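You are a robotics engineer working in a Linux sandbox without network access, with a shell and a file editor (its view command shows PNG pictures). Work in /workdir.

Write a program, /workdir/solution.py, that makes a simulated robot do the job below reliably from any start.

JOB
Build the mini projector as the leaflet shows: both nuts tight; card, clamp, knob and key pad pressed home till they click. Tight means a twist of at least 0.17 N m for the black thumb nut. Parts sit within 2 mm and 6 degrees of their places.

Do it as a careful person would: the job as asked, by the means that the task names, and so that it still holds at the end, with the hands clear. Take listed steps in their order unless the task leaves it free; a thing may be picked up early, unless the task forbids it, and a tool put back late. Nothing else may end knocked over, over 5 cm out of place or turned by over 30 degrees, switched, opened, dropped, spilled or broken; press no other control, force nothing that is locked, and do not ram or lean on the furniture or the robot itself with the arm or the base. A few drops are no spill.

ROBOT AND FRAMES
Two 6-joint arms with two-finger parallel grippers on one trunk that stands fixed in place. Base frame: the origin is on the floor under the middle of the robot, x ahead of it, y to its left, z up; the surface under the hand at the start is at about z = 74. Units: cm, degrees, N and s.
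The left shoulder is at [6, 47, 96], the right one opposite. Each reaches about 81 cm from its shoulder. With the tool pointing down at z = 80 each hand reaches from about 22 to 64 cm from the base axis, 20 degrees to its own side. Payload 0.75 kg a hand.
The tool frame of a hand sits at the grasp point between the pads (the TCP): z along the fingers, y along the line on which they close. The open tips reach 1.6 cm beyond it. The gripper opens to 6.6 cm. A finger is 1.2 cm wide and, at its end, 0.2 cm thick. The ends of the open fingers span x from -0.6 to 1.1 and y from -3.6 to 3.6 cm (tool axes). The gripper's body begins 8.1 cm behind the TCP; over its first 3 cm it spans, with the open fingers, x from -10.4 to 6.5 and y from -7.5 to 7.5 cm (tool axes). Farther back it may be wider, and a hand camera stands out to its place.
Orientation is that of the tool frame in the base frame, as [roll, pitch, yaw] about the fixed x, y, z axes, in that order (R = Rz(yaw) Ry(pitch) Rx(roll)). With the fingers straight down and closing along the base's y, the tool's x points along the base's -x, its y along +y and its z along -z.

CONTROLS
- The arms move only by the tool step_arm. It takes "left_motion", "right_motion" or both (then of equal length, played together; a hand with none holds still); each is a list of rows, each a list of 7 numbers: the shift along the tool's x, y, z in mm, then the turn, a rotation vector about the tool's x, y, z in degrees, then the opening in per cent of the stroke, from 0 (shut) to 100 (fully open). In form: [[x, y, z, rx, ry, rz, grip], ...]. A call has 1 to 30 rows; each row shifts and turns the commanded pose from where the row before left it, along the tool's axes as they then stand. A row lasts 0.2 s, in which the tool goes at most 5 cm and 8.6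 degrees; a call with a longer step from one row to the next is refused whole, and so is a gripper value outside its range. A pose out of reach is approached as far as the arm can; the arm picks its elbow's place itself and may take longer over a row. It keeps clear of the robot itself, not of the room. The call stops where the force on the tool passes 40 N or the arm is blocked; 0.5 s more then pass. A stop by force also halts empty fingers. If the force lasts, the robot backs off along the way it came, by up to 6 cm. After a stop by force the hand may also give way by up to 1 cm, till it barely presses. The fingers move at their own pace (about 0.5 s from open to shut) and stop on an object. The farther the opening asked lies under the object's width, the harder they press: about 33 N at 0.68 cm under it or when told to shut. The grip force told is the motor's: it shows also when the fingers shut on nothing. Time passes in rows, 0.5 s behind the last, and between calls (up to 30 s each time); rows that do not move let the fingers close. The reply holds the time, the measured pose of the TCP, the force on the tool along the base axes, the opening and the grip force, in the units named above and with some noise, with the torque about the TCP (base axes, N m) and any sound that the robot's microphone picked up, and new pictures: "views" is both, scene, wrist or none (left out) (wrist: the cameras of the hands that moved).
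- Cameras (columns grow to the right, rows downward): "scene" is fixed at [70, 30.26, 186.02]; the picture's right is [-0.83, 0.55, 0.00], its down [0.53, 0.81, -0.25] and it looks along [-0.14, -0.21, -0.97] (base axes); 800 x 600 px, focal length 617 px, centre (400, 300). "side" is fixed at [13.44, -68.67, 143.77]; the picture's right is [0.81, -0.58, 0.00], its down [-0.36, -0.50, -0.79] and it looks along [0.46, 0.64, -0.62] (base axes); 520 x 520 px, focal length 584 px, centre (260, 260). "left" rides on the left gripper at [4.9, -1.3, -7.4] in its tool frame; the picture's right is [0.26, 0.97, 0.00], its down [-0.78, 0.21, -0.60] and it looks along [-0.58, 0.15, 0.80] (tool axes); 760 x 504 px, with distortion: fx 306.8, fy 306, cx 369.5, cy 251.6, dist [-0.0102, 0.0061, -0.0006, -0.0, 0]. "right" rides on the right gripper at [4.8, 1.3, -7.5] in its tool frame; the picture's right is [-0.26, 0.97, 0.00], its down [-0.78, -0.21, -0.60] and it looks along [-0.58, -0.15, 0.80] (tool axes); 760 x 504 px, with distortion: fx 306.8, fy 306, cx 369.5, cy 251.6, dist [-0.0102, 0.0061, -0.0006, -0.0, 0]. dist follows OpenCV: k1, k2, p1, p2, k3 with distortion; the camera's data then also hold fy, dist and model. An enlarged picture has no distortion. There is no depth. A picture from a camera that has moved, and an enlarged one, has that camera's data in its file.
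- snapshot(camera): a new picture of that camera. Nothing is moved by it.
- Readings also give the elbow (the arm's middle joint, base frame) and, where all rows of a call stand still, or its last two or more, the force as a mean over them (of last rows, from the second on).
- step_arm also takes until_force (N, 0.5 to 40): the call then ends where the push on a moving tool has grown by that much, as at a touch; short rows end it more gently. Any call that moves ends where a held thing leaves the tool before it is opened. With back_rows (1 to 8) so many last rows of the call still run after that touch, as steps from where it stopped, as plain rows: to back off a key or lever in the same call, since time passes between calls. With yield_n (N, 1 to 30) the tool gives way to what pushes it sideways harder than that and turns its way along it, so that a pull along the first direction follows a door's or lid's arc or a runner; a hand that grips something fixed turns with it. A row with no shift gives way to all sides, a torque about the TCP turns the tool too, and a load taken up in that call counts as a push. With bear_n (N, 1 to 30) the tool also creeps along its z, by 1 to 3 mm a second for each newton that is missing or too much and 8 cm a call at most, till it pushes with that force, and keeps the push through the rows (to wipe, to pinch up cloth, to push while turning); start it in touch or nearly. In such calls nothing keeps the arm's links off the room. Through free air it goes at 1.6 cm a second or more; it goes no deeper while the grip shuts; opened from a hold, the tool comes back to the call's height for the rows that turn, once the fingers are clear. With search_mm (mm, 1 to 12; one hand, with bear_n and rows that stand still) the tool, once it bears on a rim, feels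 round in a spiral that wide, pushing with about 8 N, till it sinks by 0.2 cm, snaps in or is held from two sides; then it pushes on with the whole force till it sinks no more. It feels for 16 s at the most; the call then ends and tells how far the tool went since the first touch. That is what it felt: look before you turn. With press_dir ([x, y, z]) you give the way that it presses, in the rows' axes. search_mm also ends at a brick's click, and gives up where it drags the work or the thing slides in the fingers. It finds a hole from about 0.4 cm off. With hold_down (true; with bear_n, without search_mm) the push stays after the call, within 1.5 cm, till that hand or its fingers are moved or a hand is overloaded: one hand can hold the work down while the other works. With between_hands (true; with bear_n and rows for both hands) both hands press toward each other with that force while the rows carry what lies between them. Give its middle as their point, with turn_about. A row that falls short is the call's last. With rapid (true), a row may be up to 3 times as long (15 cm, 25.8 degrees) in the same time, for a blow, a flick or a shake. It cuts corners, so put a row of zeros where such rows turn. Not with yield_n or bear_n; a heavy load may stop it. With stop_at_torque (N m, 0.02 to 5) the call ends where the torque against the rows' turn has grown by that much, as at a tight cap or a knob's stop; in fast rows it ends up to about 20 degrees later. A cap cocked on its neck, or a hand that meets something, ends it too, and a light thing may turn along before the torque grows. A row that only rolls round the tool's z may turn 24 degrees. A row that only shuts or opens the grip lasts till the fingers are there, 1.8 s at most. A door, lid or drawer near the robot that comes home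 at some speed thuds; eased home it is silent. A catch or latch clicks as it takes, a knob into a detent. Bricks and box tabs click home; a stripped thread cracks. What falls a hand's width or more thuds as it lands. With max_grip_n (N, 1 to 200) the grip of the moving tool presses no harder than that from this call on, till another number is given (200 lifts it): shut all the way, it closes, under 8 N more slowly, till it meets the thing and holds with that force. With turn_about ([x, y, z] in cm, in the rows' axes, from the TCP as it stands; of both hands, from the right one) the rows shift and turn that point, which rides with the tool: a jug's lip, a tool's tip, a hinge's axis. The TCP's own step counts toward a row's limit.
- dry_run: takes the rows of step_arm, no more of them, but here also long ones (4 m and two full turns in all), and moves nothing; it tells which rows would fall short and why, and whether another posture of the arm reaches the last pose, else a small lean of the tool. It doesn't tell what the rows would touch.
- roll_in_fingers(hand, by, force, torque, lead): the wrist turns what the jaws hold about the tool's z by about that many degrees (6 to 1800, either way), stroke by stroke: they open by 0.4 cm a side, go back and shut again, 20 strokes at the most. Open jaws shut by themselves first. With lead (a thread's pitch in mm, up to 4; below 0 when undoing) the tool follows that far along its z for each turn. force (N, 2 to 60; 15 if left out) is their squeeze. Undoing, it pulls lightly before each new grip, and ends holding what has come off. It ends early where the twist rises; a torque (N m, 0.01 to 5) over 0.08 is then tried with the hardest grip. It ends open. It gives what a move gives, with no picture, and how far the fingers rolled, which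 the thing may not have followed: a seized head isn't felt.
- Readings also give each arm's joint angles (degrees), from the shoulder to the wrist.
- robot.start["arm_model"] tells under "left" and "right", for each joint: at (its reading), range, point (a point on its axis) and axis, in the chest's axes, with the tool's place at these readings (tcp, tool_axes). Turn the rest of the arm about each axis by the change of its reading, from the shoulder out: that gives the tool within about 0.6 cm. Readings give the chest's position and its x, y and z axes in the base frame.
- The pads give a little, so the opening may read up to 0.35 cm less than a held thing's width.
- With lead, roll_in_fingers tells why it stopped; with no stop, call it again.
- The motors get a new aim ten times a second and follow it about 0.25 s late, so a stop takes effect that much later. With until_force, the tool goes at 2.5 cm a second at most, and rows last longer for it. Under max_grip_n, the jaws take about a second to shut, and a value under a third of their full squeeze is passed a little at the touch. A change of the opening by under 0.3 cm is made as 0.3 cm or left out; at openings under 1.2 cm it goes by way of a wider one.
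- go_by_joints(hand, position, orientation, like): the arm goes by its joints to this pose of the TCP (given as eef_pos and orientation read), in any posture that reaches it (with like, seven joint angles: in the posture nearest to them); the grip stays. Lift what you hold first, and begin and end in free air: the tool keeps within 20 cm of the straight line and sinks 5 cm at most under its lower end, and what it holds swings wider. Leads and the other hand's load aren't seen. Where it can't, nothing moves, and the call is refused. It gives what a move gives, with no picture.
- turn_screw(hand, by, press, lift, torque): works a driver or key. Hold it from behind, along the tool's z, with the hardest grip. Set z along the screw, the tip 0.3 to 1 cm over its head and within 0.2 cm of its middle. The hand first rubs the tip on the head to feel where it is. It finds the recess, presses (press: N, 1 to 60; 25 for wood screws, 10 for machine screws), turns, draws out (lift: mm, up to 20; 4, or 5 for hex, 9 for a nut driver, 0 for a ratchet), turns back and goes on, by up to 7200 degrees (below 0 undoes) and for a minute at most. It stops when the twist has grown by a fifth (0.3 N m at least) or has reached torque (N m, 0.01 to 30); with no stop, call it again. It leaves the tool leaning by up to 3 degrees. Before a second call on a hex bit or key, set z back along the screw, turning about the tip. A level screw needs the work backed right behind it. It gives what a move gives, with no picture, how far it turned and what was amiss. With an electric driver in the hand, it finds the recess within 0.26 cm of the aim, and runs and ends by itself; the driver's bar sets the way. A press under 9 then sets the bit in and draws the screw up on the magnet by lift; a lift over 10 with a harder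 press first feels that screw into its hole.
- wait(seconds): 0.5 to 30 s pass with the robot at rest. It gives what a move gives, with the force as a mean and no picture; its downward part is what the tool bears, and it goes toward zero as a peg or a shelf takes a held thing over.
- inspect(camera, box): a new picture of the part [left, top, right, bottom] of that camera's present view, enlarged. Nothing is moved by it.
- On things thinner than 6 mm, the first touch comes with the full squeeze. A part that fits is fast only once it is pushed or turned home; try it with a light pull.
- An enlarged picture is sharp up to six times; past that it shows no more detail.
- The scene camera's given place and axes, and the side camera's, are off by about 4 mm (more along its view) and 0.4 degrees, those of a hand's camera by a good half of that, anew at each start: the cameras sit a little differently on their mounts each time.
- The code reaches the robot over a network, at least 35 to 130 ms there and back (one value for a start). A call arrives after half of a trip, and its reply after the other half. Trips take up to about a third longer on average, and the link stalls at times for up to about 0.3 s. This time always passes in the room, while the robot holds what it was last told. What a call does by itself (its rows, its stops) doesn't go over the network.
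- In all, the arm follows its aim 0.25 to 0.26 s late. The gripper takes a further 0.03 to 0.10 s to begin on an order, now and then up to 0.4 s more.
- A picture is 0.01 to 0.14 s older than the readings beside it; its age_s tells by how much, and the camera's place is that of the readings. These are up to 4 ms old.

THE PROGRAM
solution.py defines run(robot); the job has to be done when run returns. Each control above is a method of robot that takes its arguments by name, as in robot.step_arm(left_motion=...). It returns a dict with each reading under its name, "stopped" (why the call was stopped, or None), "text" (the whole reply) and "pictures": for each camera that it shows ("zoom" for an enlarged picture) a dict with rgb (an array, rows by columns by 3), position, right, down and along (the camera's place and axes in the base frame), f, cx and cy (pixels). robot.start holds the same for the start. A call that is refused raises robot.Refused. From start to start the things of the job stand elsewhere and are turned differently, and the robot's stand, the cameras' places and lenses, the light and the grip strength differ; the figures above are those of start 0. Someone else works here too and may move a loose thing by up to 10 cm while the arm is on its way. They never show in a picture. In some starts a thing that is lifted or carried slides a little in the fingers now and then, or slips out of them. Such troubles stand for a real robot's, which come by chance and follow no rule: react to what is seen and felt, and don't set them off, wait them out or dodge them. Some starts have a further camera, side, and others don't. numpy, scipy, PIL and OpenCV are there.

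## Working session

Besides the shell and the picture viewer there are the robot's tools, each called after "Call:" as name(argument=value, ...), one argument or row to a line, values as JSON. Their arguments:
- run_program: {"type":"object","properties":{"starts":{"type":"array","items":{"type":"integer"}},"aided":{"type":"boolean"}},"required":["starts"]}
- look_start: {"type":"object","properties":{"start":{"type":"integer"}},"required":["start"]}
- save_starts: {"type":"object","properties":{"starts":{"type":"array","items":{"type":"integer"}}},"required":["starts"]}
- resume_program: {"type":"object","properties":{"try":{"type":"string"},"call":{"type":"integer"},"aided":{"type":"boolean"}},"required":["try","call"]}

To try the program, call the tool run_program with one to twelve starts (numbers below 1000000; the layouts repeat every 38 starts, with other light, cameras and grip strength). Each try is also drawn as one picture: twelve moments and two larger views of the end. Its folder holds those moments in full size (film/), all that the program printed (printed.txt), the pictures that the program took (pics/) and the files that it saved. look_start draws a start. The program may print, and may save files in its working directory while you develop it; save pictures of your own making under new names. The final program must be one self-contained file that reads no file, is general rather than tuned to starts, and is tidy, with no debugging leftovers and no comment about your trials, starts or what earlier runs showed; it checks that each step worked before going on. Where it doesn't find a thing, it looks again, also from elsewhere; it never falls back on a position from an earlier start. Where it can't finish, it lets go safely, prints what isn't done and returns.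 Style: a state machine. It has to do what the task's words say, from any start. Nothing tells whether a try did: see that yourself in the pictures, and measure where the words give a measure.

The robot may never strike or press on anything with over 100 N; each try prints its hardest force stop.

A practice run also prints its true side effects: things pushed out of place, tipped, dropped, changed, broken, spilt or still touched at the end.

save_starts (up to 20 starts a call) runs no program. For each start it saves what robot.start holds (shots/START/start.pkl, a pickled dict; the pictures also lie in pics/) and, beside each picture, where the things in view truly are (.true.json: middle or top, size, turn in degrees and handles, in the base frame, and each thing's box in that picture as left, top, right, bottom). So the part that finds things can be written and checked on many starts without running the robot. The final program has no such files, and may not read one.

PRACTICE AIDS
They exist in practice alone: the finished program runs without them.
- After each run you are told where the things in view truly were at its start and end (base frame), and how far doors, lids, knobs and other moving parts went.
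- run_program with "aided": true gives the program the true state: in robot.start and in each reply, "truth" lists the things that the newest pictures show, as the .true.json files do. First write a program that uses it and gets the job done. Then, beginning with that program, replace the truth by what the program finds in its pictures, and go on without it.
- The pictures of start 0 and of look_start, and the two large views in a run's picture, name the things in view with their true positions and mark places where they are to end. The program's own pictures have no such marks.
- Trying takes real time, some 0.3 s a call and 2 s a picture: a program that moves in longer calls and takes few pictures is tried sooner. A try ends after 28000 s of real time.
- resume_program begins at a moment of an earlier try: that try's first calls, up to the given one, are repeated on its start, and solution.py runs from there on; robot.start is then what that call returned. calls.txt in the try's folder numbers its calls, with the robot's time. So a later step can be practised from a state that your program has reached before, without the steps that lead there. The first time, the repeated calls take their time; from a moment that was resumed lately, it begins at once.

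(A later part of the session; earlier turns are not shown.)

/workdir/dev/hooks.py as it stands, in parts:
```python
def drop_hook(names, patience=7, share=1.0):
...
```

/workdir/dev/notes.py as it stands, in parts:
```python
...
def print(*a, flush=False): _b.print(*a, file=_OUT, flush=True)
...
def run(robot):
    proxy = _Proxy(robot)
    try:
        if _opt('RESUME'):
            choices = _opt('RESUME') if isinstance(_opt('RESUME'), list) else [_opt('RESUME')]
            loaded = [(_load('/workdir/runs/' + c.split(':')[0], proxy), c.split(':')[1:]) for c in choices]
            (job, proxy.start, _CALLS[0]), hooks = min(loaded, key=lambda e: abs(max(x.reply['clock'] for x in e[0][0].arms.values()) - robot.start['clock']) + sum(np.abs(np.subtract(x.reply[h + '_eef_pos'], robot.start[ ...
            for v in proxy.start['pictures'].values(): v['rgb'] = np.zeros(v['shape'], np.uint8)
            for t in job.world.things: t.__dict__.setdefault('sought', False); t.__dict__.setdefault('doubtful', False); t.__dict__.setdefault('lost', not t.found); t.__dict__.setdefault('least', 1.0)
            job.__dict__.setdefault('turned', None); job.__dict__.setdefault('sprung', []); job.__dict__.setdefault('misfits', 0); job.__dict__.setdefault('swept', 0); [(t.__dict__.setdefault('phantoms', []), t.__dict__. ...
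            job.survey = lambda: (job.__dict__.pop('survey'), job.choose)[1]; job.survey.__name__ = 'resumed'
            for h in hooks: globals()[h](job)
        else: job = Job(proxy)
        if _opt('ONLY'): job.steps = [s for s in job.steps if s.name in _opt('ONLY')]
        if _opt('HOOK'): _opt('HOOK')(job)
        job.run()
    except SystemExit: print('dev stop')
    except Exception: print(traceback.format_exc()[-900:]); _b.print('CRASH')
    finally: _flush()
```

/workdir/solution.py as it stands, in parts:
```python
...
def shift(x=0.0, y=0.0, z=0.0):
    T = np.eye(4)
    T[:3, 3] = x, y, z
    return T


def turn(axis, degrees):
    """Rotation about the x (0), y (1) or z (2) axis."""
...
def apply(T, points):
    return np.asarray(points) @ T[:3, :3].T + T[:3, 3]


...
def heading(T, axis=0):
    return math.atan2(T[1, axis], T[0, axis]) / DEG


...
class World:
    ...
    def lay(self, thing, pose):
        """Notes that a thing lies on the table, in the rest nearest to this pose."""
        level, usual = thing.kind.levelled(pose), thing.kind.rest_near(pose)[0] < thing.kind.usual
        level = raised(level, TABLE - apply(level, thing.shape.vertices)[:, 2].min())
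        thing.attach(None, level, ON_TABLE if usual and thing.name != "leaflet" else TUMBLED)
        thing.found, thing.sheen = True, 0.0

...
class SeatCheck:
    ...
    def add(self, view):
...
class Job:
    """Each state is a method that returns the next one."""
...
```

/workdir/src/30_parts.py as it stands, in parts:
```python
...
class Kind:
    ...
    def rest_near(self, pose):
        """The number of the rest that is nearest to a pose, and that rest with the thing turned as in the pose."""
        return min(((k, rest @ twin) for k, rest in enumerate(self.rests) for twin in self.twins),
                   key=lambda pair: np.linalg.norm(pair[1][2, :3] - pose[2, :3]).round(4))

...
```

```bash
cd /workdir && sed -n 400,740p src/80_job.py
```

```text
        """One picture for both the held part and the place it goes to."""
        view = self.close_view()
        self.check_hold(view, lead)
        if self.seating and host_in_view:
            self.sight_work(view)

    def sight_work(self, view):
        if not self.world.measure(view, self.chassis, NARROW):
            self.world.forget(self.chassis)
            raise Trouble("the %s is not where it was" % self.chassis.name)
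        if self.host is not self.chassis:
            self.world.measure(view, self.host, SNUG)

    def shown(self, pose):
        """How many of the chassis's edges the camera would see, from this tool pose, past the hand and its load."""
        arm, world, motion = self.arm, self.world, pose @ inv(self.arm.pose)
        view = View(self.robot.start["pictures"][arm.hand], types.SimpleNamespace(pose=pose @ arm.mount))
        others = [(shape, motion @ T) for shape, T in arm.hand_items() + [(self.thing.shape, self.thing.pose)]]
        others += world.obstacles(self.thing, self.chassis) + [(t.shape, t.pose) for t in world.riders(self.chassis)]
        return len(Outline(view, self.chassis.shape, self.chassis.pose, others, 400).uv)

    def beside(self, pose):
        """A pose near this one from which a large part in the hand does not hide the chassis."""
        thing, obstacles = self.thing, self.world.obstacles(self.thing)

        def cost(T):
            way = [blend(T, pose, share) for share in (0, 0.3, 0.6)]
            room = min(clearance(shape, B @ local, obstacles, 2) for B in way for shape, local in ((thing.shape, thing.local), (PALM, np.eye(4))))
            return strain(self.arm.hand, T) + gap(T, pose)[0] / 5 + 600 / (10 + self.shown(T)) + 100 * (room < 1.2)

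        return min([pose] + [shift(distance * math.cos(bearing), distance * math.sin(bearing), rise) @ pose
                             for bearing in np.arange(0, 360, 30) * DEG for distance in (13, 18) for rise in (1, 6)], key=cost)

    def carry(self):
        """Brings the part over its goal. If it has slid in the fingers, the plan is made anew."""
        arm, thing = self.arm, self.thing
        pose = raised(self.goal(), lift_for(thing.shape, self.leg.goal))
        blinds = self.seating and thing.kind.large
        self.travel(arm, self.beside(pose) if blinds else pose)
        self.sight(not blinds or self.shown(arm.pose) > 30)
        if blinds or not self.seating:
            self.audit()
        distance, angle = gap(inv(squared(thing.local, thing.grip)), self.leg.grip.pose)
        if (distance > 0.45 or angle > 8) and self.fumbles < 3:
            self.fumbles += 0.5
            return self.choose
        if blinds:
            arm.glide(line(arm.pose, raised(self.goal(), lift_for(thing.shape, self.leg.goal))))
        return self.insert if self.seating else self.set_down

    def height(self):
        """How far the held part's foot is above its place."""
        return -self.arm.miss(self.goal(), self.thing.local[:3, 3])[2]

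    def way_down(self, gate):
        """Poses that bring the held part squarely over a gate and down toward it."""
        arm = self.arm
        above = raised(gate, max(arm.pose[2, 3] - gate[2, 3], 2 * RUN_IN))
        return line(arm.pose, above) + line(above, raised(gate, 2 * RUN_IN))

    def set_down(self):
        arm, goal = self.arm, self.goal()
        arm.line_up(goal, self.way_down(goal), 0.0)
        arm.creep(goal, 0.3, 0.5)
        arm.creep(goal, -0.3)
        return self.release

    def hover(self, mouth, lead):
        """Brings the part to just over the mouth of its seat, and anew if the arm comes down askew. Returns the gate pose."""
        arm, depth, large = self.arm, self.step.depth, self.thing.kind.large
        for askew in (0.18, 0.3, 0.0):
            gate = raised(self.goal(), mouth)
            arm.line_up(gate, self.way_down(gate), 0.5 if large else 1.0)
            self.sight(not large, lead)
            gate = raised(self.goal(), mouth)
            for height, gain in ((2.2, 0.5), (1.2, 0.4), (0.75, 0.5), (0.35, 0.4)):
                if height + depth - mouth < arm.height - 0.3:
                    arm.creep(gate, height + depth - mouth, gain)
            if large or np.linalg.norm(arm.error[:2]) < askew:
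                break
        return gate

    def insert(self):
        """Lowers the part into its seat. If it cannot be rocked in, it is lifted and aimed anew."""
        arm, depth, large = self.arm, self.step.depth, self.thing.kind.large
        for attempt in range(4):
            mouth = 5.6 if large and not attempt else depth
            gate = self.hover(mouth, 1.18 if attempt % 2 else 1.45)
            arm.creep(gate, depth - mouth - 0.5)
            note("descend", self, self.height(), depth, arm.miss(self.goal(), self.thing.local[:3, 3]))
            if self.height() < depth - 0.35 and self.step.finish != "screw":
                arm.creep(gate, -mouth - (0.25 if self.step.finish or large else 0.1))
            if self.work_in():
                return self.press if self.step.finish == "click" else self.release
        raise Trouble("the %s does not enter its seat" % self.thing.name)

    def rock_down(self, levels):
        """Rocks the part toward the bottom of its guides, more firmly while it sticks."""
        arm, catch, levels = self.arm, CATCH[self.step.finish], list(levels)
        for _ in range(3 * len(levels)):
            if not levels or self.clicked or self.height() < max(catch + 0.12, 0.22):
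                break
            before, (force, size) = self.height(), levels[0]
            arm.rock(raised(self.goal(), max(catch, before - 0.3)), force, size if before > self.step.depth - 0.4 else min(size, 0.15))
            note("rock", self, len(ROCKING) - len(levels), before)
            if self.height() > before - 0.15:
                levels.pop(0)

    def work_in(self):
        """True once the part is well inside its guides. A picture tells whether it has only slid up in the fingers.
        A nut is not rocked hard, as that would tip it off its stud."""
        levels = ROCKING[:2] if self.step.finish == "screw" else ROCKING
        self.rock_down(levels)
        if not self.clicked:
            before, height = self.thing.local, self.height()
            self.world.measure(self.close_view(), self.thing, NARROW, lead=1.6)
            if gap(before, self.thing.local)[1] > 9:
                raise Trouble("the %s has turned in the fingers" % self.thing.name)
            if self.height() > height + 0.07:
                self.rock_down(levels[:-1])
        return self.clicked or self.height() < self.step.depth - ENTRY[self.step.finish]

    def press(self):
        """Pushes the part home through the grip, harder and harder until it clicks."""
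        arm = self.arm
        pose = raised(arm.pose, -max(0.0, min(self.height(), 0.25)))
        for force in (10, 15, 20):
            note("press", self, force, self.height())
            if self.clicked:
                break
            arm.send([arm.leaning(pose, force)] * 2)
        note("press", self, 0, self.height())
        return self.release

    def release(self):
        arm, thing = self.arm, self.thing
        if self.seating:
            arm.send([arm.leaning(arm.pose, 0)])
            thing.attach(self.host, thing.pose, SET_FREE)
            self.chassis.loosen(NUDGED)
        else:
            held_at = thing.pose
            self.world.lay(thing, held_at)
            thing.fade(0.0, spread(0.4, 0.02, 0.1, 3))
            thing.moves += 1
            thing.doubtful = self.fumbles >= 1 or gap(held_at, thing.pose)[1] > 8 or thing.kind.rest_near(held_at)[0] >= thing.kind.usual
        if self.seating and self.step.finish == "screw":
            self.turned = 0.0
            return self.screw
        self.withdraw(self.leg.grip.span + (0.5 if self.seating else 1.0))
        if self.seating and self.step.finish == "click" and not self.clicked:
            return self.push_home
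        return self.verify if self.seating else self.choose

    def withdraw(self, opening):
        """Opens the fingers and draws them off, going on past the stop that tells of the thing leaving them."""
        arm = self.arm
        arm.set_grip(opening)
        top = raised(arm.pose, max(5.0, self.headroom(arm)), way_out(arm.pose))
        try:
            arm.glide(line(arm.pose, top, 1.5))
        except Trouble:
            arm.glide(line(arm.pose, top, 1.5))

    def round_nut(self):
        """The tool pose with the fingers round the nut on its stud, and the wrist at the start of a stroke."""
        pose = shift(*apply(self.host.pose, self.step.seat[:3, 3])) @ turn(0, 180) @ shift(z=-TIP - 0.55)
        return pose @ turn(2, -STROKE - MIRROR[self.arm.hand] * self.arm.angles(pose)[5]) @ shift(-0.1)

    def return_to_nut(self):
        """Comes back from above, once the nut shows on its stud."""
        arm, thing = self.arm, self.thing
        self.travel(arm, raised(self.round_nut(), 7))
        gone = self.look(thing, WIDE)[1]
        if gone:
            self.world.forget(gone)
        if gone is thing or not gone and np.linalg.norm((thing.local - self.step.seat)[:2, 3]) > 0.35:
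            self.turned = None
        if gone or self.turned is None:
            raise Trouble("the nut does not show on its stud")
        arm.glide(line(arm.pose, self.round_nut(), 1.0))

    def regrip(self):
        """Opens the fingers, winds the wrist back, looks where the stud is now and takes the nut anew."""
        arm = self.arm
        arm.set_grip(3.8)
        if arm.miss(self.round_nut())[2] < -2:
            self.return_to_nut()
        else:
            arm.play(arm.roll_rows(-STROKE - arm.roll, 24))
        before = self.round_nut()
        self.chassis.loosen(NUDGED * 9)
        self.sight_work(self.close_view())
        pose = self.round_nut()
        if gap(before, pose)[0] > 0.8:
            return False
        arm.glide([pose] * 2)
        for slack in (0.13, 0.14, 0.17, 0.2, 0.24, 0.28, 0.32):
            if np.linalg.norm(arm.miss(pose)) > slack:
                arm.settle(pose)
        arm.set_grip(0)
        return self.leg.grip.width - 0.45 < arm.opening < self.leg.grip.width + 0.25

    def screw(self):
        """Runs the nut down stroke by stroke till the twist stops the wrist, then makes sure of that twist."""
        arm, limit = self.arm, TIGHT + 0.05
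        for _ in range(14):
            if not self.regrip():
                break
            stopped = arm.play(arm.roll_rows(2 * STROKE, 24 if self.turned < 1400 else 11), stop_at_torque=limit)
            self.turned += arm.roll + STROKE
            note("stroke", self, self.turned, stopped)
            if not self.fingers_full() or stopped and "torque" not in stopped:
                break
            for _ in range(4 if stopped or arm.twist > TIGHT else 0):
                arm.play(arm.roll_rows(2.5, 1.25) + arm.rows_to([arm.aim] * 2))
                note("stroke", self, self.turned, "")
                if arm.twist > limit + 0.03:
                    self.withdraw(3.8)
                    return self.verify
            if stopped and self.turned > 1800:
                limit = max(TIGHT, limit - 0.02)
        self.world.forget(self.chassis)
        self.withdraw(3.8)
        raise Trouble("the nut is not tight yet")

    def push_home(self):
        """Presses on the part's top with the shut fingertips until it clicks: first by degrees, then with one firm push."""
        arm, thing = self.arm, self.thing
        for forces in ((14, 20, 25, 29, 33, 37, 41), (20, 26, 46)):
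            if self.look(thing, NARROW)[1] or gap(thing.local, self.seat())[0] > 1.2:
                break
            top = apply(thing.pose, (0, 0, thing.shape.high[2]))
            bearing = math.atan2(*(top - SHOULDER[arm.hand])[1::-1]) / DEG
            pose = min((shift(*top) @ turn(2, bearing) @ turn(1, -lean) @ turn(2, heading(thing.pose) + half - bearing) @ turn(1, 180)
                        @ shift(-TIP_MIDDLE, 0, -TIP) for lean in (0, 10, 20) for half in (0, 180)), key=lambda T: strain(arm.hand, T))
            arm.grip = 0.0
            self.travel(arm, raised(pose, 5))
            arm.line_up(pose, self.way_down(pose))
            arm.creep(pose, 0.4, 0.5)
            arm.creep(pose, -0.2)
            for force in forces:
                stopped = arm.play(arm.rows_to([arm.leaning(pose, force)] * 2))
                note("press", self, force, -arm.miss(pose)[2])
                if stopped or self.clicked:
                    break
            arm.send([arm.leaning(arm.pose, 0)])
            arm.glide(line(arm.pose, raised(pose, 5), 1.5))
            arm.set_grip(3.0)
            if self.clicked:
                break
        return self.verify

    def seat(self):
        """The part's place in its host's frame, turned as the part is."""
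        return min((self.step.seat @ twin for twin in self.thing.kind.twins), key=lambda T: gap(T, self.thing.local)[1])

    def shows_seated(self):
        """Looks at the seat from two sides, and from more while another pose fits the pictures better.
        If that pose stays ahead, the part is taken to be there. A nut that has run all the way down is on its stud."""
        thing, check, leeway = self.thing, SeatCheck(self.world, self.thing, self.seat()), self.thing.kind.leeway
        for swing in (None, 60, -60, 0):
            if swing is None or self.peer(self.arm, apply(self.host.pose @ check.seat, thing.shape.centre), 22, swing):
                view = self.close_view()
                self.world.measure(view, self.chassis, SNUG if thing.kind.large else NARROW)
                if (self.turned or 0) > 1400:
                    return True
                check.add(view)
                if len(check.looks) > 1 and (check.passes(leeway * len(check.looks) / 4) or check.lead > 0.2):
                    break
        if check.passes(leeway + 0.02 * min(self.misfits, 3)):
            return True
        self.misfits += 1
        if check.rivals and check.rivals[0].merit > 0.27:
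            thing.attach(self.host, self.host.pose @ check.rivals[0].pose, spread(0.2, 0.2, 3, 3))
        else:
            self.world.forget(thing)
        return False

    def verify(self):
        """A step is done when the part has clicked or, if it has no catch, shows in its seat."""
        thing, seat = self.thing, self.seat()
        if not self.clicked and not self.shows_seated():
            raise Trouble("the %s does not sit in its place" % thing.name)
        if self.step.finish == "click" and not self.clicked:
            raise Trouble("the %s has not clicked" % thing.name)
        if self.step.finish != "click" and "pop" in self.arm.heard:
            self.sprung.append("a catch that sprang open at the " + thing.name)
        thing.attach(self.host, self.host.pose @ seat, spread(0.025, 0.01, 0.2, 0.3))
        thing.seated, self.turned, self.misfits, self.arm.heard = True, None, 0, ""
        note("seated", self)
        if self.steps.pop(0).name == "cover":
            self.world.close_up(self.chassis)
        return self.choose

    # -- when something went wrong

    def recover(self):
        """Gets the hand clear. What it still holds, it keeps."""
        arm, thing = self.arm, self.thing
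        if arm is None:
            return self.choose
        arm.set_grip(arm.grip)
        if self.clicked:
            return self.release
        if self.holding and not self.fingers_full():
            self.world.forget(thing)
        if self.carried(arm):
            self.fumbles += 1
        else:
            arm.set_grip(max(arm.grip, arm.opening + 0.6), max_grip_n=200)
        if self.leg and thing:
            thing.shunned.append((self.leg.hand, self.leg.grip.pose))
        self.rise(arm)
        return self.choose

    def let_go(self):
        """Lowers what is held till it touches a free part of the table, and opens the fingers."""
        thing = self.thing
        self.take_over(thing.parent.parent.hand)
        arm = self.arm
        nearest = LEDGE_FRONT + 2 + thing.centre[0] - self.corners(arm)[:, 0].min()
        spots = np.array([(x, y) for x in np.arange(nearest, 62, 3) for y in range(-36, 46, 3)])
        poses = np.array([shift(*spot - thing.centre[:2]) @ arm.pose for spot in spots])
        drop = self.corners(arm)[:, 2].min() - TABLE + 0.3
        room = np.minimum(self.world.room(spots, thing) - thing.shape.radius, 4)
        self.travel(arm, poses[np.argmax(room - strain(arm.hand, poses) - strain(arm.hand, shift(z=-drop) @ poses))])
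        low = raised(arm.pose, TABLE - self.corners(arm)[:, 2].min() - 0.3)
        arm.play(arm.rows_to(arm.aims_along([arm.angles(pose) for pose in line(arm.pose, low, 1.0)])), until_force=12)
        self.world.forget(thing)
        arm.set_grip(arm.opening + 1.0)
        self.rise(arm)
        return self.choose

    def finish(self):
        for arm in self.arms.values():
            self.park(arm)


def run(robot):
    Job(robot).run()
```

```bash
cd /workdir && sed -n 1,449p src/60_sight.py
```

```text
# ---------------------------------------------------------------- what is where

ON_TABLE = spread(3.0, 0.02, 0.1, 20)
TUMBLED = spread(3.0, 0.3, 5, 20)
IN_HOLDER = spread(0.05, 0.02, 0.8, 0.8)
SNUG, NARROW, WIDE = ((0.05, 0.5),), ((0.05, 0.5), (0.5, 6)), ((0.15, 1.5), (0.9, 12))
PLAY = spread(0.04, 0.03, 0.8, 0.8)


def model_error(ray, radius):
    """The covariance that blur and small faults of a model leave in a pose, for a thing of this size at this ray."""
    blur = 0.008 + 0.0006 * np.linalg.norm(ray)
    cov = np.diag(np.square([blur] * 3 + [0.08 * DEG + blur / radius] * 3))
    cov[:3, :3] += np.outer(ray, ray) * (blur / radius) ** 2
    cov[3:, 3:] += (np.eye(3) - np.outer(unit(ray), unit(ray))) * (1.5 * blur / radius) ** 2
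    return cov


class Thing(Frame):
    def __init__(self, belief, name):
        super().__init__(belief, None, np.eye(4), np.zeros((6, 6)))
        self.become(name)
        self.found = self.seated = self.sought = self.doubtful = self.lost = False
        self.grip, self.moves, self.shunned, self.sheen, self.least = None, 0, [], 0.0, 1.0
        self.hunts, self.phantoms, self.looks = 0, [], []

    def become(self, name):
        self.name, self.kind, self.shape = name, KINDS[name], KINDS[name].shape

    @property
    def host(self):
        return self.parent if isinstance(self.parent, Thing) else None

    @property
    def held(self):
        return self.parent is not None and not self.host

    @property
    def known(self):
        return self.found and (not self.host or self.host.known)

    @property
    def centre(self):
        return apply(self.pose, self.shape.centre)


class World:
    """The things on the table, and the looks that find them and keep the arms' calibration."""

    def __init__(self, robot):
        self.robot, self.belief = robot, Belief()
        self.arms = {hand: Arm(robot, self.belief, hand) for hand in HANDS}
        self.cameras = {hand: arm.camera for hand, arm in self.arms.items()}
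        self.cameras["scene"] = Frame(self.belief, None, camera_pose(robot.start["pictures"]["scene"]), spread(0.4, 0.8, 0.4, 0.4))
        self.cloths = {eye: View(robot.start["pictures"][eye], camera).cloth for eye, camera in self.cameras.items()}
        self.things = [Thing(self.belief, name) for name in list(KINDS) + list(PAIRS) if name != "projector"]
        self.table, self.reserved = np.zeros((0, 2), np.float32), []
        for holder in self.things:
            for name, site in holder.kind.sites:
                thing = next(t for t in self.missing() if t.name == name)
                thing.attach(holder, site, IN_HOLDER)
                thing.found = True

    def named(self, name):
        return next(thing for thing in self.things if thing.name == name)

    def missing(self):
        return [thing for thing in self.things if not thing.found]

    def riders(self, frame):
        return [thing for thing in self.things if thing.found and thing.rides_on(frame)]

    def load(self, thing):
        """What rides on a thing, as (shape, pose in the thing's frame)."""
        return [(rider.shape, inv(thing.pose) @ rider.pose) for rider in self.riders(thing)]

    def forget(self, thing):
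        thing.attach(None, thing.pose, TUMBLED)
        thing.found, thing.seated, thing.sought, thing.least = False, False, True, 1.0
        thing.lost = thing.doubtful = bool(thing.kind.pinches) and thing.name != "chassis"

    def close_up(self, chassis):
        """Once the cover is on, the chassis and all that it holds count as one thing."""
        self.things = [thing for thing in self.things if not thing.rides_on(chassis)]
        chassis.become("projector")

    def obstacles(self, *without):
        left_out = [thing for frame in without for thing in [frame] + self.riders(frame)]
        return [(PLATFORM, np.eye(4))] + [(t.shape, t.pose) for t in self.things if t.known and t not in left_out]

    def occluders(self, view, *without):
        items = self.obstacles(*without)
        for arm in self.arms.values():
            items += arm.hand_items() + ([] if arm.camera is view.camera else arm.link_items())
        return items

    def room(self, points, *without):
        """How far places on the table (... x 2) are from every thing and from the table's edge."""
        points = np.concatenate([points, np.zeros(points.shape[:-1] + (1,))], -1)
        sides = ConvexHull(self.table).equations
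        room = -(points[..., :2] @ sides[:, :2].T + sides[:, 2]).max(-1) - 1
        for shape, pose in self.obstacles(*without) + self.reserved:
            points[..., 2] = apply(pose, shape.centre)[2]
            outside = np.abs(apply(inv(pose), points) - shape.centre) - (shape.high - shape.centre)
            room = np.minimum(room, np.linalg.norm(np.maximum(outside, 0), axis=-1))
        return room

    def view(self, eye, centre=None, radius=0.0):
        """A new picture from a camera, enlarged round a place if one is given."""
        picture, camera = self.robot.start["pictures"][eye], self.cameras[eye]
        size = np.array(picture["rgb"].shape[1::-1])
        low, span = np.zeros(2), size
        if centre is not None:
            whole = View(picture, camera)
            span = size * np.clip(2 * max(radius, 5.6) * whole.scale_at(centre) / size[1], 1 / 6, 1)
            low = np.clip(whole.project(centre) - span / 2, 0, size - span)
        corners = [int(round(v)) for v in (*low, *(low + span))]
        reply = self.robot.inspect(camera=eye, box=corners)
        for arm in self.arms.values():
            arm.heard += reply["text"]
        return View(reply["pictures"]["zoom"], camera, self.cloths[eye])

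    # -- measuring known things

    def lever(self, camera, frame, shape):
        """How the error terms move a shape, about its centre, as the camera sees it."""
        return adjoint(shift(*-apply(frame.pose, shape.centre))) @ (frame.sway() - camera.sway())

    def doubt(self, camera, frame, shape):
        H = self.lever(camera, frame, shape)
        return H @ self.belief.cov @ H.T

    def absorb(self, camera, frame, shape, found):
        """Feeds what a fit adds to its prior into the filter. A thing that has clearly moved is loosened first."""
        posterior = np.linalg.inv(found.cov)
        noise = np.linalg.inv(posterior - 0.999 * np.linalg.inv(found.prior))
        seen = offset(shape, frame.pose, found.start) + noise @ posterior @ offset(shape, found.start, found.pose)
        noise = noise + model_error(apply(frame.pose, shape.centre) - camera.pose[:3, 3], shape.radius)
        if isinstance(frame, Thing) and seen @ np.linalg.solve(self.doubt(camera, frame, shape) + noise, seen) > 30:
            frame.loosen(spread(0.5, 0.5, 5, 5) if frame.parent else spread(0.5, 0.01, 0.05, 5))
        self.belief.update(self.lever(camera, frame, shape), seen, noise)

    def pinched(self, thing, pose):
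        """Whether both fingers would touch a held thing at this pose."""
        arm = self.arms[thing.parent.parent.hand]
        pads = [[(TIP_MIDDLE + x, side * arm.opening / 2, TIP - z) for x in (-0.25, 0, 0.25) for z in (0, 0.5, 1)] for side in (1, -1)]
        return all(thing.shape.distance(apply(inv(pose) @ arm.pose, pad), 1.0) < 0.3 for pad in pads)

    def measure(self, view, thing, slacks, least=0.27, lead=1.18):
        """Fits a known thing in a view, allowing in turn for each slack (cm, degrees). A slacker fit is believed
        only if it is better by this lead. True if the thing was seen."""
        others, riders, tried, least = self.occluders(view, thing), self.load(thing), [], min(least, thing.least)
        for move, spin in slacks:
            free = spread(move, move, spin, spin) if thing.parent else spread(move, 0.05, 0.3, spin)
            if thing.held:
                pivot = adjoint(shift(*-thing.centre) @ thing.parent.pose @ shift(*PINCH))
                free = pivot @ np.diag(np.square([move, move / 3, move, spin * DEG / 3, spin * DEG, spin * DEG / 3])) @ pivot.T
            prior = 1.5 * self.doubt(view.camera, thing, thing.shape) + free
            found = fit(view, thing.shape, thing.pose, prior, others, riders)
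            tried.append(Fit(thing.pose) if thing.held and not self.pinched(thing, found.pose) else found)
            if tried[-1].merit > least + 0.15:
                break
        found = max(tried, key=lambda f: f.merit / lead ** min(tried.index(f), 1.3))
        note("measure", thing, view, found)
        if found.merit > least:
            self.absorb(view.camera, thing, thing.shape, found)
        return found.merit > least

    def turned_round(self, view, thing):
        """Whether a thing on the table fits the view better after a quarter or half turn."""
        others, prior, poses = self.occluders(view, thing), spread(0.25, 0.05, 0.5, 3), [thing.pose]
        for angle in (180,) if thing.kind.large else (90, 180, 270):
            pose = shift(*thing.centre) @ turn(2, angle) @ shift(*-thing.centre) @ thing.pose
            if not any(thing.kind.alike(pose @ guise, other, 0.1) for other in poses for guise in thing.kind.guises):
                poses.append(pose)
        fits = [fit(view, thing.shape, pose, prior, others) for pose in poses] if len(poses) > 1 else [Fit(thing.pose)]
        best = max(fits, key=lambda found: found.merit)
        note("turns", thing.name, np.array([found.merit for found in fits]))
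        if best.merit > fits[0].merit + 0.03:
            self.enter(thing, view.camera, best)
        return best.merit > fits[0].merit + 0.03

    def audit(self):
        """Checks with the scene camera that no cloth shows where a thing should be. Returns the things that have moved."""
        view, moved = self.view("scene"), []
        cloth = np.linalg.norm(view.departure[..., 1:], axis=2) < 0.12
        hidden = silhouette(view, [item for arm in self.arms.values() for item in arm.hand_items() + arm.link_items()], 3)
        for thing in self.things:
            if thing.found and not thing.parent and thing.name != "leaflet":
                body = cv2.erode(silhouette(view, [(thing.shape, thing.pose)]).astype(np.uint8), np.ones((5, 5), np.uint8)) > 0
                shown = cloth[body & ~hidden]
                if len(shown) > 0.5 * body.sum() and shown.sum() > 8 + (thing.sheen + 0.06) * len(shown):
                    note("audit", thing, shown.sum(), len(shown))
                    before = thing.pose
                    if not self.measure(self.view("scene", thing.centre, thing.shape.radius + 2), thing, WIDE):
                        self.forget(thing)
                    distance = gap(before, thing.pose)[0] if thing.found else np.inf
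                    if distance < 2:
                        thing.sheen = min(shown.mean(), 0.6)
                    if distance >= 0.8:
                        moved.append(thing)
        return moved

    def measure_fingers(self, view, arm):
        """The fingers in the hand's own picture show how its camera is mounted."""
        shape = jaws(round(arm.opening, 2))
        prior = 1.5 * self.doubt(view.camera, arm.tool, shape) + spread(0.02, 0.02, 0.1, 0.1)
        found = fit(view, shape, arm.pose, prior)
        note("fingers", arm, view, found)
        if found.merit > 0.4:
            self.absorb(view.camera, arm.tool, shape, found)

    # -- finding missing things

    def cloth_edge(self, view):
        """The corners of the cloth, as far as the first survey and this view show it."""
        return cv2.convexHull(np.vstack([self.table, view.table]).astype(np.float32))[:, 0]

    def free_pixels(self, view):
        """Where the view shows the table, or its strip in the ledge's shade, with nothing known before it."""
        corners = self.cloth_edge(view)
        corners = np.vstack([corners, corners[corners[:, 0] < LEDGE_FRONT + 3.5] - (3.5, 0)])
        slab = Shape([Solid([(x, y, z) for x, y in corners for z in (TABLE, TABLE + 0.1)], CLOTH, True)], 20)
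        grid = pixel_grid((0, 0), view.size // 4 + 1) * 4
        places = view.on_plane(grid.reshape(-1, 2), TABLE)
        sides = slab.planes[np.abs(slab.planes[:, 2]) < 0.5]
        on_table = ((places @ sides[:, :3].T + sides[:, 3]).max(1) < -1).reshape(grid.shape[:2])
        on_table = np.kron(on_table, np.ones((4, 4), bool))[:view.size[1], :view.size[0]]
        margin = int(0.35 * view.scale_at(view.on_plane(view.size / 2, TABLE)) + 0.5)
        return on_table & ~silhouette(view, self.occluders(view), margin)

    def blobs(self, view, least):
        """Unexplained patches of at least this area (square cm), as (pixel, radius in cm)."""
        marked = (np.linalg.norm(view.departure[..., 1:], axis=2) > 0.19) & self.free_pixels(view)
        marked = cv2.morphologyEx(marked.astype(np.uint8), cv2.MORPH_OPEN, np.ones((3, 3), np.uint8))
        _, _, stats, middles = cv2.connectedComponentsWithStats(marked)
        found = []
        for (_, _, width, height, area), uv in zip(stats[1:], middles[1:]):
            scale = view.scale_at(view.on_plane(uv, TABLE))
            if area > least * scale ** 2:
                found.append((uv, math.hypot(width, height) / 2 / scale))
        return found

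    def guesses(self, view, direction, radius, names):
        """What the blob in this direction may be, as (merit, name, fit, contents)."""
        def ground(z):
            return view.on_plane(view.project(direction), z)

        large = KINDS[names[0]].large
        small = view.shrunk(min(1.0, (2.0 if large else 5.5) / view.scale_at(ground(TABLE))))
        matcher, drawn = Matcher(small, self.free_pixels(small)), []
        reach = int((0.4 * radius + 0.7) * small.scale_at(ground(TABLE)))
        for name in names:
            kind, contents = KINDS[name], self.load(self.named(name))
            for rest, load in itertools.product(kind.rests[:kind.usual], [contents, []] if name == "cradle" and contents else [contents]):
                span = 360 // sum(np.allclose((rest @ twin)[2, :3], rest[2, :3]) for twin in kind.twins)
                for yaw in range(-20, 21, 5) if name == "leaflet" else range(0, span, 15):
                    pose = turn(2, yaw) @ rest
                    centre = apply(pose, kind.shape.centre)
                    pose = shift(*ground(centre[2]) - centre) @ pose
                    drawn.append((*matcher.slide([(kind.shape, np.eye(4))] + load, pose, reach), name, load))
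        drawn.sort(key=lambda entry: -entry[0])
        chosen, others = [], self.occluders(view)
        for gain, pose, name, load in drawn:
            alike = [T for _, T, n, _ in chosen if n == name]
            fresh = all(gap(T, pose @ twin)[1] > 35 for T in alike for twin in KINDS[name].twins)
            if gain > 0.6 * drawn[0][0] > 0 and len(chosen) < 6 and len(alike) < max(3, 6 // len(names)) and fresh:
                chosen.append((gain / drawn[0][0], pose, name, load))
        results = []
        for share, pose, name, load in chosen:
            shape = KINDS[name].shape
            pose = matcher.slide([(shape, np.eye(4))] + load, pose, reach // 2)[1]
            centre = apply(pose, shape.centre)
            H = adjoint(shift(*-centre)) @ view.camera.sway()
            errors, ray = np.sqrt(np.diag(H @ self.belief.cov @ H.T)), np.r_[centre - view.pose[:3, 3], 0, 0, 0]
            prior = spread(*[0.5 if large else 0.2] * 2, 0.5 + errors[3:5].max() / DEG, 6)
            found = fit(view, shape, pose, prior + np.outer(ray, ray) * (errors[2] / ray[2]) ** 2, others, load, 2)
            colours = likeness(view, shape, found.pose, others + [(s, found.pose @ T) for s, T in load])
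            note("guess", name, view, found, share, colours)
            results.append((found.merit * (0.5 + 0.5 * share) * (0.6 + 0.4 * colours), name, found, load))
        return results

    def lay(self, thing, pose):
        """Notes that a thing lies on the table, in the rest nearest to this pose."""
        level, usual = thing.kind.levelled(pose), thing.kind.rest_near(pose)[0] < thing.kind.usual
        level = raised(level, TABLE - apply(level, thing.shape.vertices)[:, 2].min())
        thing.attach(None, level, ON_TABLE if usual and thing.name != "leaflet" else TUMBLED)
        thing.found, thing.sheen = True, 0.0

    def enter(self, thing, camera, found):
        self.lay(thing, found.pose)
        self.absorb(camera, thing, thing.shape, found)

    def inland(self, view, point):
        """How far a place is inside the cloth's edge."""
        return cv2.pointPolygonTest(self.cloth_edge(view), point[:2].tolist(), True)

    def borne(self, shape, pose, slack):
        """Whether a shape at this pose is within slack (cm) of the table, or has its middle over the base of another thing."""
        centre = apply(pose, shape.centre)
        return apply(pose, shape.vertices)[:, 2].min() < TABLE + slack or any(
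            (np.abs(apply(inv(t.pose), centre)) < t.shape.solids[0].points.max(0) + 0.3)[:2].all()
            for t in self.things if t.found and not t.parent and (t.kind.large or t.kind.sites))

    def credible(self, view, thing, pose):
        """A part has to be borne over the cloth within reach, not behind the leaflet, and not where the scene camera
        has taken something else for it."""
        centre, leaflet = apply(pose, thing.shape.centre), self.named("leaflet")
        depth, side, _ = apply(inv(leaflet.pose), centre)
        distance = np.linalg.norm(view.pose[:3, 3] - centre)
        mistaken = distance > 60 and any(np.linalg.norm(centre[:2] - place) < 1.5 for place in thing.phantoms)
        return (self.inland(view, centre) > -0.5 and self.borne(thing.shape, pose, 0.6 + distance / 55)
                and min(np.linalg.norm((centre - shoulder)[:2]) for shoulder in SHOULDER.values()) < 82
                and not mistaken and not (leaflet.found and depth > 1 and abs(side) < 25))

    def discover(self, eye):
        """Looks for the missing things among what a camera shows on the table."""
        view = self.view(eye)
        if eye == "scene" and not len(self.table):
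            self.table = view.table
        for least, wanted in ((150, lambda t: t.name == "leaflet"), (40, lambda t: t.kind.large),
                              (1.2, lambda t: not t.kind.large), (1.2, lambda t: not t.kind.large)):
            names = list(dict.fromkeys(t.name for t in self.missing() if wanted(t)))
            guesses, stand = [], view.pose
            for uv, radius in self.blobs(view, least) if names else []:
                place = view.on_plane(uv, TABLE + 1.5)
                if least > 100:
                    guesses += self.guesses(view, place, radius, names)
                elif radius < 9 or least > 10:
                    guesses += self.guesses(self.view(eye, place, radius + 4), place, radius, names)
            guesses.sort(key=lambda guess: -guess[0] * np.clip(0.65 + 0.1 * self.inland(view, guess[2].pose[:3, 3]), 0.6, 1))
            for merit, name, found, contents in guesses:
                thing = next((t for t in self.missing() if t.name == name), None)
                if (thing and (merit > 0.2 if thing.kind.large else merit > 0.27 and self.credible(view, thing, found.pose))
                        and clearance(thing.shape, found.pose, self.obstacles()[1:]) > -0.3):
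                    note("enter", name, view, found, merit)
                    self.enter(thing, view.camera, found.moved(view.pose @ inv(stand)))
                    for absent in [] if contents else self.riders(thing):
                        self.forget(absent)

    # -- finding parts that have fallen

    def glimpse(self, view, thing):
        """A frozen view and what it shows besides this thing, once the other things in it have been measured."""
        for other in self.things:
            if other.found and not other.parent and other is not thing and other.name != "leaflet":
                if view.inside(view.project(apply(other.pose, other.shape.wire))).mean() > (0.25 if other.kind.large else 0.9):
                    self.measure(view, other, NARROW)
        return view.frozen(), self.occluders(view, thing)

    def put(self, thing, found):
        """Notes that a fallen part lies as this fit has it: flat on the table, or else on what props it up."""
        pose = max((found.pose @ guise for guise in thing.kind.guises), key=lambda T: T[2, 2])
        if gap(thing.kind.levelled(pose), pose)[1] < 8 and apply(pose, thing.shape.vertices)[:, 2].min() < TABLE + 0.35:
            self.lay(thing, pose)
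            thing.fade(0.0, spread(0.2, 0.05, 1, 3))
        else:
            props = [(clearance(thing.shape, pose, [(t.shape, t.pose)] + [(s, t.pose @ T) for s, T in self.load(t)]), k)
                     for k, t in enumerate(self.things) if t.found and not t.parent and t is not thing and (t.kind.large or t.kind.sites)]
            room, k = min(props, default=(1.0, 0))
            thing.attach(self.things[k] if room < 0.6 else None, pose, spread(0.15, 0.15, 3, 3))
        thing.found, thing.least = True, max(0.14, 0.7 * found.merit)

    def rummage(self, eye, thing):
        """Looks for a fallen part where it last was, at every odd patch on the cloth, and on the holders and large things."""
        whole, best = self.view(eye), (0.13, None)
        places = [(whole.on_plane(uv, TABLE + 1), radius + 2) for uv, radius in self.blobs(whole, 0.8) if radius < 6 + thing.shape.radius]
        places += [(t.centre, t.shape.radius + 1) for t in self.things if t.found and t.name != "leaflet" and (t.kind.large or t.kind.sites)]
        places.sort(key=lambda entry: np.linalg.norm(entry[0] - thing.centre) - entry[1])
        for place, reach in [(np.r_[thing.centre[:2], TABLE + 2], 7)] + places[:12]:
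            if best[0] < 0.3 and whole.inside(whole.project(place)) and apply(inv(whole.pose), place)[2] > 10:
                view, others = self.glimpse(self.view(eye, place, reach + thing.shape.radius), thing)
                rated = [pair for pair in suspects(view, thing.kind, others, place, reach) if self.credible(view, thing, pair[1].pose)]
                note("rivals", thing, view, rated)
                best = max([best] + rated, key=lambda pair: pair[0])
        if best[1]:
            self.put(thing, best[1])
        elif eye == "scene":
            thing.phantoms = []

    def reconsider(self, looks, thing, rivals):
        """Rates in all looks the ways in which a part may lie, as (rating, fit): the earlier rivals and those that
        the last look suggests. The best is believed."""
        view, others = looks[-1]
        rivals = rivals[:5] + suspects(view, thing.kind, others, thing.centre, 4.5)[:4]
        rivals = distinct(thing.kind, [cross_check(looks, thing.shape, found) for _, found in rivals])
        rivals = [pair for pair in rivals if pair[0] > 0.13 and self.credible(view, thing, pair[1].pose)]
        note("rivals", thing, view, rivals)
        if rivals:
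            self.put(thing, rivals[0][1])
        return rivals

    def second_guess(self, looks, view, thing):
        """Whether a part that was examined in these looks, but does not fit this view, lies at its place in another way."""
        before = thing.centre
        return looks and self.reconsider(looks + [self.glimpse(view, thing)], thing, []) and np.linalg.norm(thing.centre - before) < 1.5


class SeatCheck:
    """Weighs over several views whether a part is in its seat or at some rival pose near it, both in its host's frame."""

    def __init__(self, world, thing, seat):
        self.world, self.thing, self.seat = world, thing, seat
        self.looks, self.merits, self.empty, self.rivals = [], [], [], []

    def fitted(self, look, local, free):
        (view, others, host, doubt), thing = look, self.thing
        lever = adjoint(shift(*apply(host, thing.host.shape.centre) - apply(host @ local, thing.shape.centre)))
        found = fit(view, thing.shape, host @ local, lever @ doubt @ lever.T + free, others, self.world.load(thing))
        found.pose = inv(host) @ found.pose
        return found

    def followed(self, rival):
        """A rival improved in each look in turn, with its mean merit in them all."""
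        for look in self.looks:
            tried = self.fitted(look, rival.pose, 1.5 * rival.cov + spread(0.05, 0.05, 1, 1))
            rival = rival if tried.cov is None else tried
        rival.merit = np.mean([self.fitted(look, rival.pose, PLAY).merit for look in self.looks])
        return rival

    def apart(self, rival, distance):
        """Whether a fit is this far from the seat, without being deeper than the part can go."""
        sunk = apply(rival.pose - self.seat, self.thing.shape.centre)[2] < -0.12
        return rival.cov is not None and not sunk and not self.thing.kind.alike(rival.pose, self.seat, distance)

    def add(self, view):
        thing, host, seat = self.thing, self.thing.host, self.thing.host.pose @ self.seat
        others = self.world.occluders(view, thing)
        look = (view.frozen(), others, host.pose, 1.5 * self.world.doubt(view.camera, host, host.shape))
        foot = adjoint(shift(*-apply(seat, thing.shape.centre)) @ seat)
        snug = self.fitted(look, self.seat, PLAY + foot @ spread(0, 0, 0 if thing.kind.large else 1.5, 0) @ foot.T)
        bare = host.name != "projector" and see_through(view, thing.shape, host.pose @ snug.pose, (host.shape, host.pose), others)
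        self.looks.append(look)
        self.merits.append(snug.merit)
        self.empty.append(bare > 0.45)
        loose = [self.fitted(look, self.seat, spread(0.3, 0.5, tilt, 8)) for tilt in (8, 16)]
        rivals = [self.followed(rival) for rival in self.rivals + loose if self.apart(rival, 0.12)]
        self.rivals = sorted((rival for rival in rivals if self.apart(rival, 0.17)), key=lambda rival: -rival.merit)[:3]
        note("verify", self, view, snug, loose[0], bare)

    @property
    def lead(self):
        """By how much the best rival beats the seat."""
        return self.rivals[0].merit - np.mean(self.merits) if self.rivals else 0.0

    def passes(self, margin):
        return self.lead < margin and np.where(self.empty, 0, self.merits).mean() > 0.23
```

```bash
cd /workdir && cat >> dev/hooks.py <<'EOF'
def misjudge_hook(names):
    def hook(job):
        drop_hook(names)(job); done = set(); examine0 = Job.examine
        def examine(j):
            nxt = examine0(j); t = j.thing
            if t.looks and t.name in names and t.name not in done and not t.parent:
                done.add(t.name); k = (t.kind.rest_near(t.pose)[0] + 2) % len(t.kind.rests)
                pose = turn(2, heading(t.pose) + 45) @ t.kind.rests[k]; c = apply(pose, t.shape.centre)
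                j.world.lay(t, shift(*(t.centre - c)[:2]) @ pose); t.least = 0.3; print('   MISJUDGED', t.name, k)
            return nxt
        Job.examine = examine
    return hook
EOF
sed -i "s/t.__dict__.setdefault('hunts', 0))/t.__dict__.setdefault('hunts', 0), t.__dict__.setdefault('looks', []))/" dev/notes.py
./build.sh dev "DEV_TROUBLES=20; DEV_SAVE=1; DEV_VIEWS=1; DEV_UNTIL='funnel'; DEV_HOOK=misjudge_hook(('board','speaker'))"
grep -n "LEAFLET_STEPS = " -A22 src/30_parts.py | head -40
```

```text
3168 solution.py
307:LEAFLET_STEPS = (
308-    step("board", -2.9, -3.5, 1.3, 0.8),
309-    step("speaker", 1.3, -3.5, FLOOR, 0.7),
310-    step("card", -0.4, 1.1, 0.19, 0.72, "click", host="board"),
311-    step("funnel", -4.74, 2.4, FLOOR, 0.7),
312-    step("lamp", -7.7, 2.4, FLOOR, 1.0),
313-    step("orange plate", -1.0, 2.4, FLOOR, 1.6),
314-    step("white plate", -2.4, 2.4, FLOOR, 1.6),
315-    step("white plate", 1.8, 2.4, FLOOR, 1.6),
316-    step("blue plate", 0.4, 2.4, FLOOR, 1.6),
317-    step("fan", -6.6, -3.3, FLOOR, 1.2),
318-    step("mirror", 5.8, 2.4, FLOOR, 1.6, yaw=45),
319-    step("lens", *LENS_SEAT, 0.8),
320-    step("clamp", 5.8, -2.1, FLOOR, 0.9, "click"),
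321-    step("cover", 0, 0, RIM, 1.2),
322-    step("nut", *POSTS[0], RIM + LID, 1.0, "screw", host="projector"),
323-    step("nut", *POSTS[1], RIM + LID, 1.0, "screw", host="projector"),
324-    step("keypad", -3.0, 3.9, RIM + LID, 0.5, "click", host="projector"),
325-    step("knob", 5.8, -3.4, RIM + LID, 0.9, "click", host="projector"),
326-)
```

Call:
run_program(
  starts=[239,240],
  aided=true,
)

```text
start 239: the program ran to its end; ended at 777 s after 355 calls; force stops 0; side effects: none; picture: runs/071_start239/film.png
truly, at the start (base frame, cm): projector chassis middle [49.8, 12.9, 77.5], turned 1.0 degrees; finned lamp block middle [33.8, 39.2, 76.2], turned -95.0 degrees; reflector funnel middle [28.4, 45.4, 76.2], turned -39.0 degrees; grooved lens plate middle [47.3, 51.0, 76.8], turned -79.0 degrees; orange heat filter middle [48.8, 43.1, 76.8], turned -79.0 degrees; blue picture panel middle [46.5, 54.9, 76.8], turned -79.0 degrees; grooved lens plate middle [49.5, 39.2, 76.8], turned -79.0 degrees; green framed mirror middle [48.0, 47.0, 76.8], turned -79.0 degrees; cooling fan middle [64.3, 28.6, 76.0], turned 11.0 degrees; green main board middle [34.6, 10.0, 75.0], turned -110.0 degrees; speaker middle [37.2, 23.1, 75.1], turned 132.0 degrees; projector lens middle [30.0, 0.3, 75.8], turned -131.0 degrees; white projector cover middle [62.4, -24.0, 77.4], turned -77.0 degrees; red driver card middle [29.6, 29.0, 75.8], turned -67.0 degrees; yellow lens clamp middle [37.0, -16.3, 74.6], turned -107.0 degrees; black thumb nut middle [55.7, -2.6, 74.6], turned -109.0 degrees
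truly, at the end (base frame, cm): projector chassis middle [35.8, 6.1, 77.5], turned -180.0 degrees; finned lamp block middle [33.8, 39.2, 76.2], turned -95.0 degrees; reflector funnel middle [28.4, 45.4, 76.2], turned -39.0 degrees; grooved lens plate middle [47.3, 51.0, 76.8], turned -79.0 degrees; orange heat filter middle [48.8, 43.1, 76.8], turned -79.0 degrees; blue picture panel middle [46.5, 54.9, 76.8], turned -79.0 degrees; grooved lens plate middle [49.5, 39.2, 76.8], turned -79.0 degrees; green framed mirror middle [48.0, 47.0, 76.8], turned -79.0 degrees; cooling fan middle [64.3, 28.6, 76.0], turned 11.0 degrees; green main board middle [38.7, 9.6, 76.3], turned 179.0 degrees; speaker middle [34.4, 9.7, 75.9], turned 180.0 degrees; projector lens middle [31.9, -28.2, 75.8], turned -1.0 degrees; white projector cover middle [62.4, -24.0, 77.4], turned -77.0 degrees; red driver card middle [39.0, 8.5, 76.8], turned 0.0 degrees; yellow lens clamp middle [37.0, -16.3, 74.6], turned -107.0 degrees; black thumb nut middle [55.7, -2.6, 74.6], turned -109.0 degrees

start 240: the program ran to its end; ended at 890 s after 424 calls; force stops 0; side effects: none; picture: runs/071_start240/film.png
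truly, at the start (base frame, cm): projector chassis middle [51.2, -0.2, 77.5], turned 171.0 degrees; finned lamp block middle [31.7, 32.7, 76.2], turned -96.0 degrees; reflector funnel middle [42.1, 12.2, 76.2], turned 162.0 degrees; grooved lens plate middle [53.4, 27.8, 76.8], turned -77.0 degrees; orange heat filter middle [55.2, 20.0, 76.8], turned -77.0 degrees; blue picture panel middle [52.5, 31.7, 76.8], turned -77.0 degrees; grooved lens plate middle [56.1, 16.1, 76.8], turned -77.0 degrees; green framed mirror middle [54.3, 23.9, 76.8], turned -77.0 degrees; cooling fan middle [37.0, 8.8, 76.0], turned 15.0 degrees; green main board middle [59.0, 38.6, 75.0], turned -175.0 degrees; speaker middle [35.3, 16.2, 75.1], turned 32.0 degrees; projector lens middle [39.7, -25.5, 75.8], turned 81.0 degrees; white projector cover middle [60.8, -31.1, 77.4], turned -41.0 degrees; red driver card middle [29.3, 12.4, 75.8], turned -67.0 degrees; yellow lens clamp middle [35.2, -39.7, 74.6], turned -80.0 degrees; black thumb nut middle [55.7, -12.7, 74.6], turned -150.0 degrees
truly, at the end (base frame, cm): projector chassis middle [35.9, 2.3, 77.5], turned -179.0 degrees; finned lamp block middle [31.7, 32.7, 76.2], turned -96.0 degrees; reflector funnel middle [43.9, 20.3, 76.2], turned 30.0 degrees; grooved lens plate middle [53.4, 27.8, 76.8], turned -77.0 degrees; orange heat filter middle [55.2, 20.0, 76.8], turned -77.0 degrees; blue picture panel middle [52.5, 31.7, 76.8], turned -77.0 degrees; grooved lens plate middle [56.1, 16.1, 76.8], turned -77.0 degrees; green framed mirror middle [54.3, 23.9, 76.8], turned -77.0 degrees; cooling fan middle [35.9, 23.9, 76.0], turned 0.0 degrees; green main board middle [38.8, 5.8, 76.3], turned -179.0 degrees; speaker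 middle [34.6, 5.7, 75.9], turned -179.0 degrees; projector lens middle [39.7, -25.5, 75.8], turned 81.0 degrees; white projector cover middle [60.8, -31.1, 77.4], turned -41.0 degrees; red driver card middle [39.2, 4.7, 76.8], turned 0.0 degrees; yellow lens clamp middle [35.2, -39.7, 74.6], turned -80.0 degrees; black thumb nut middle [55.7, -12.7, 74.6], turned -150.0 degrees
```

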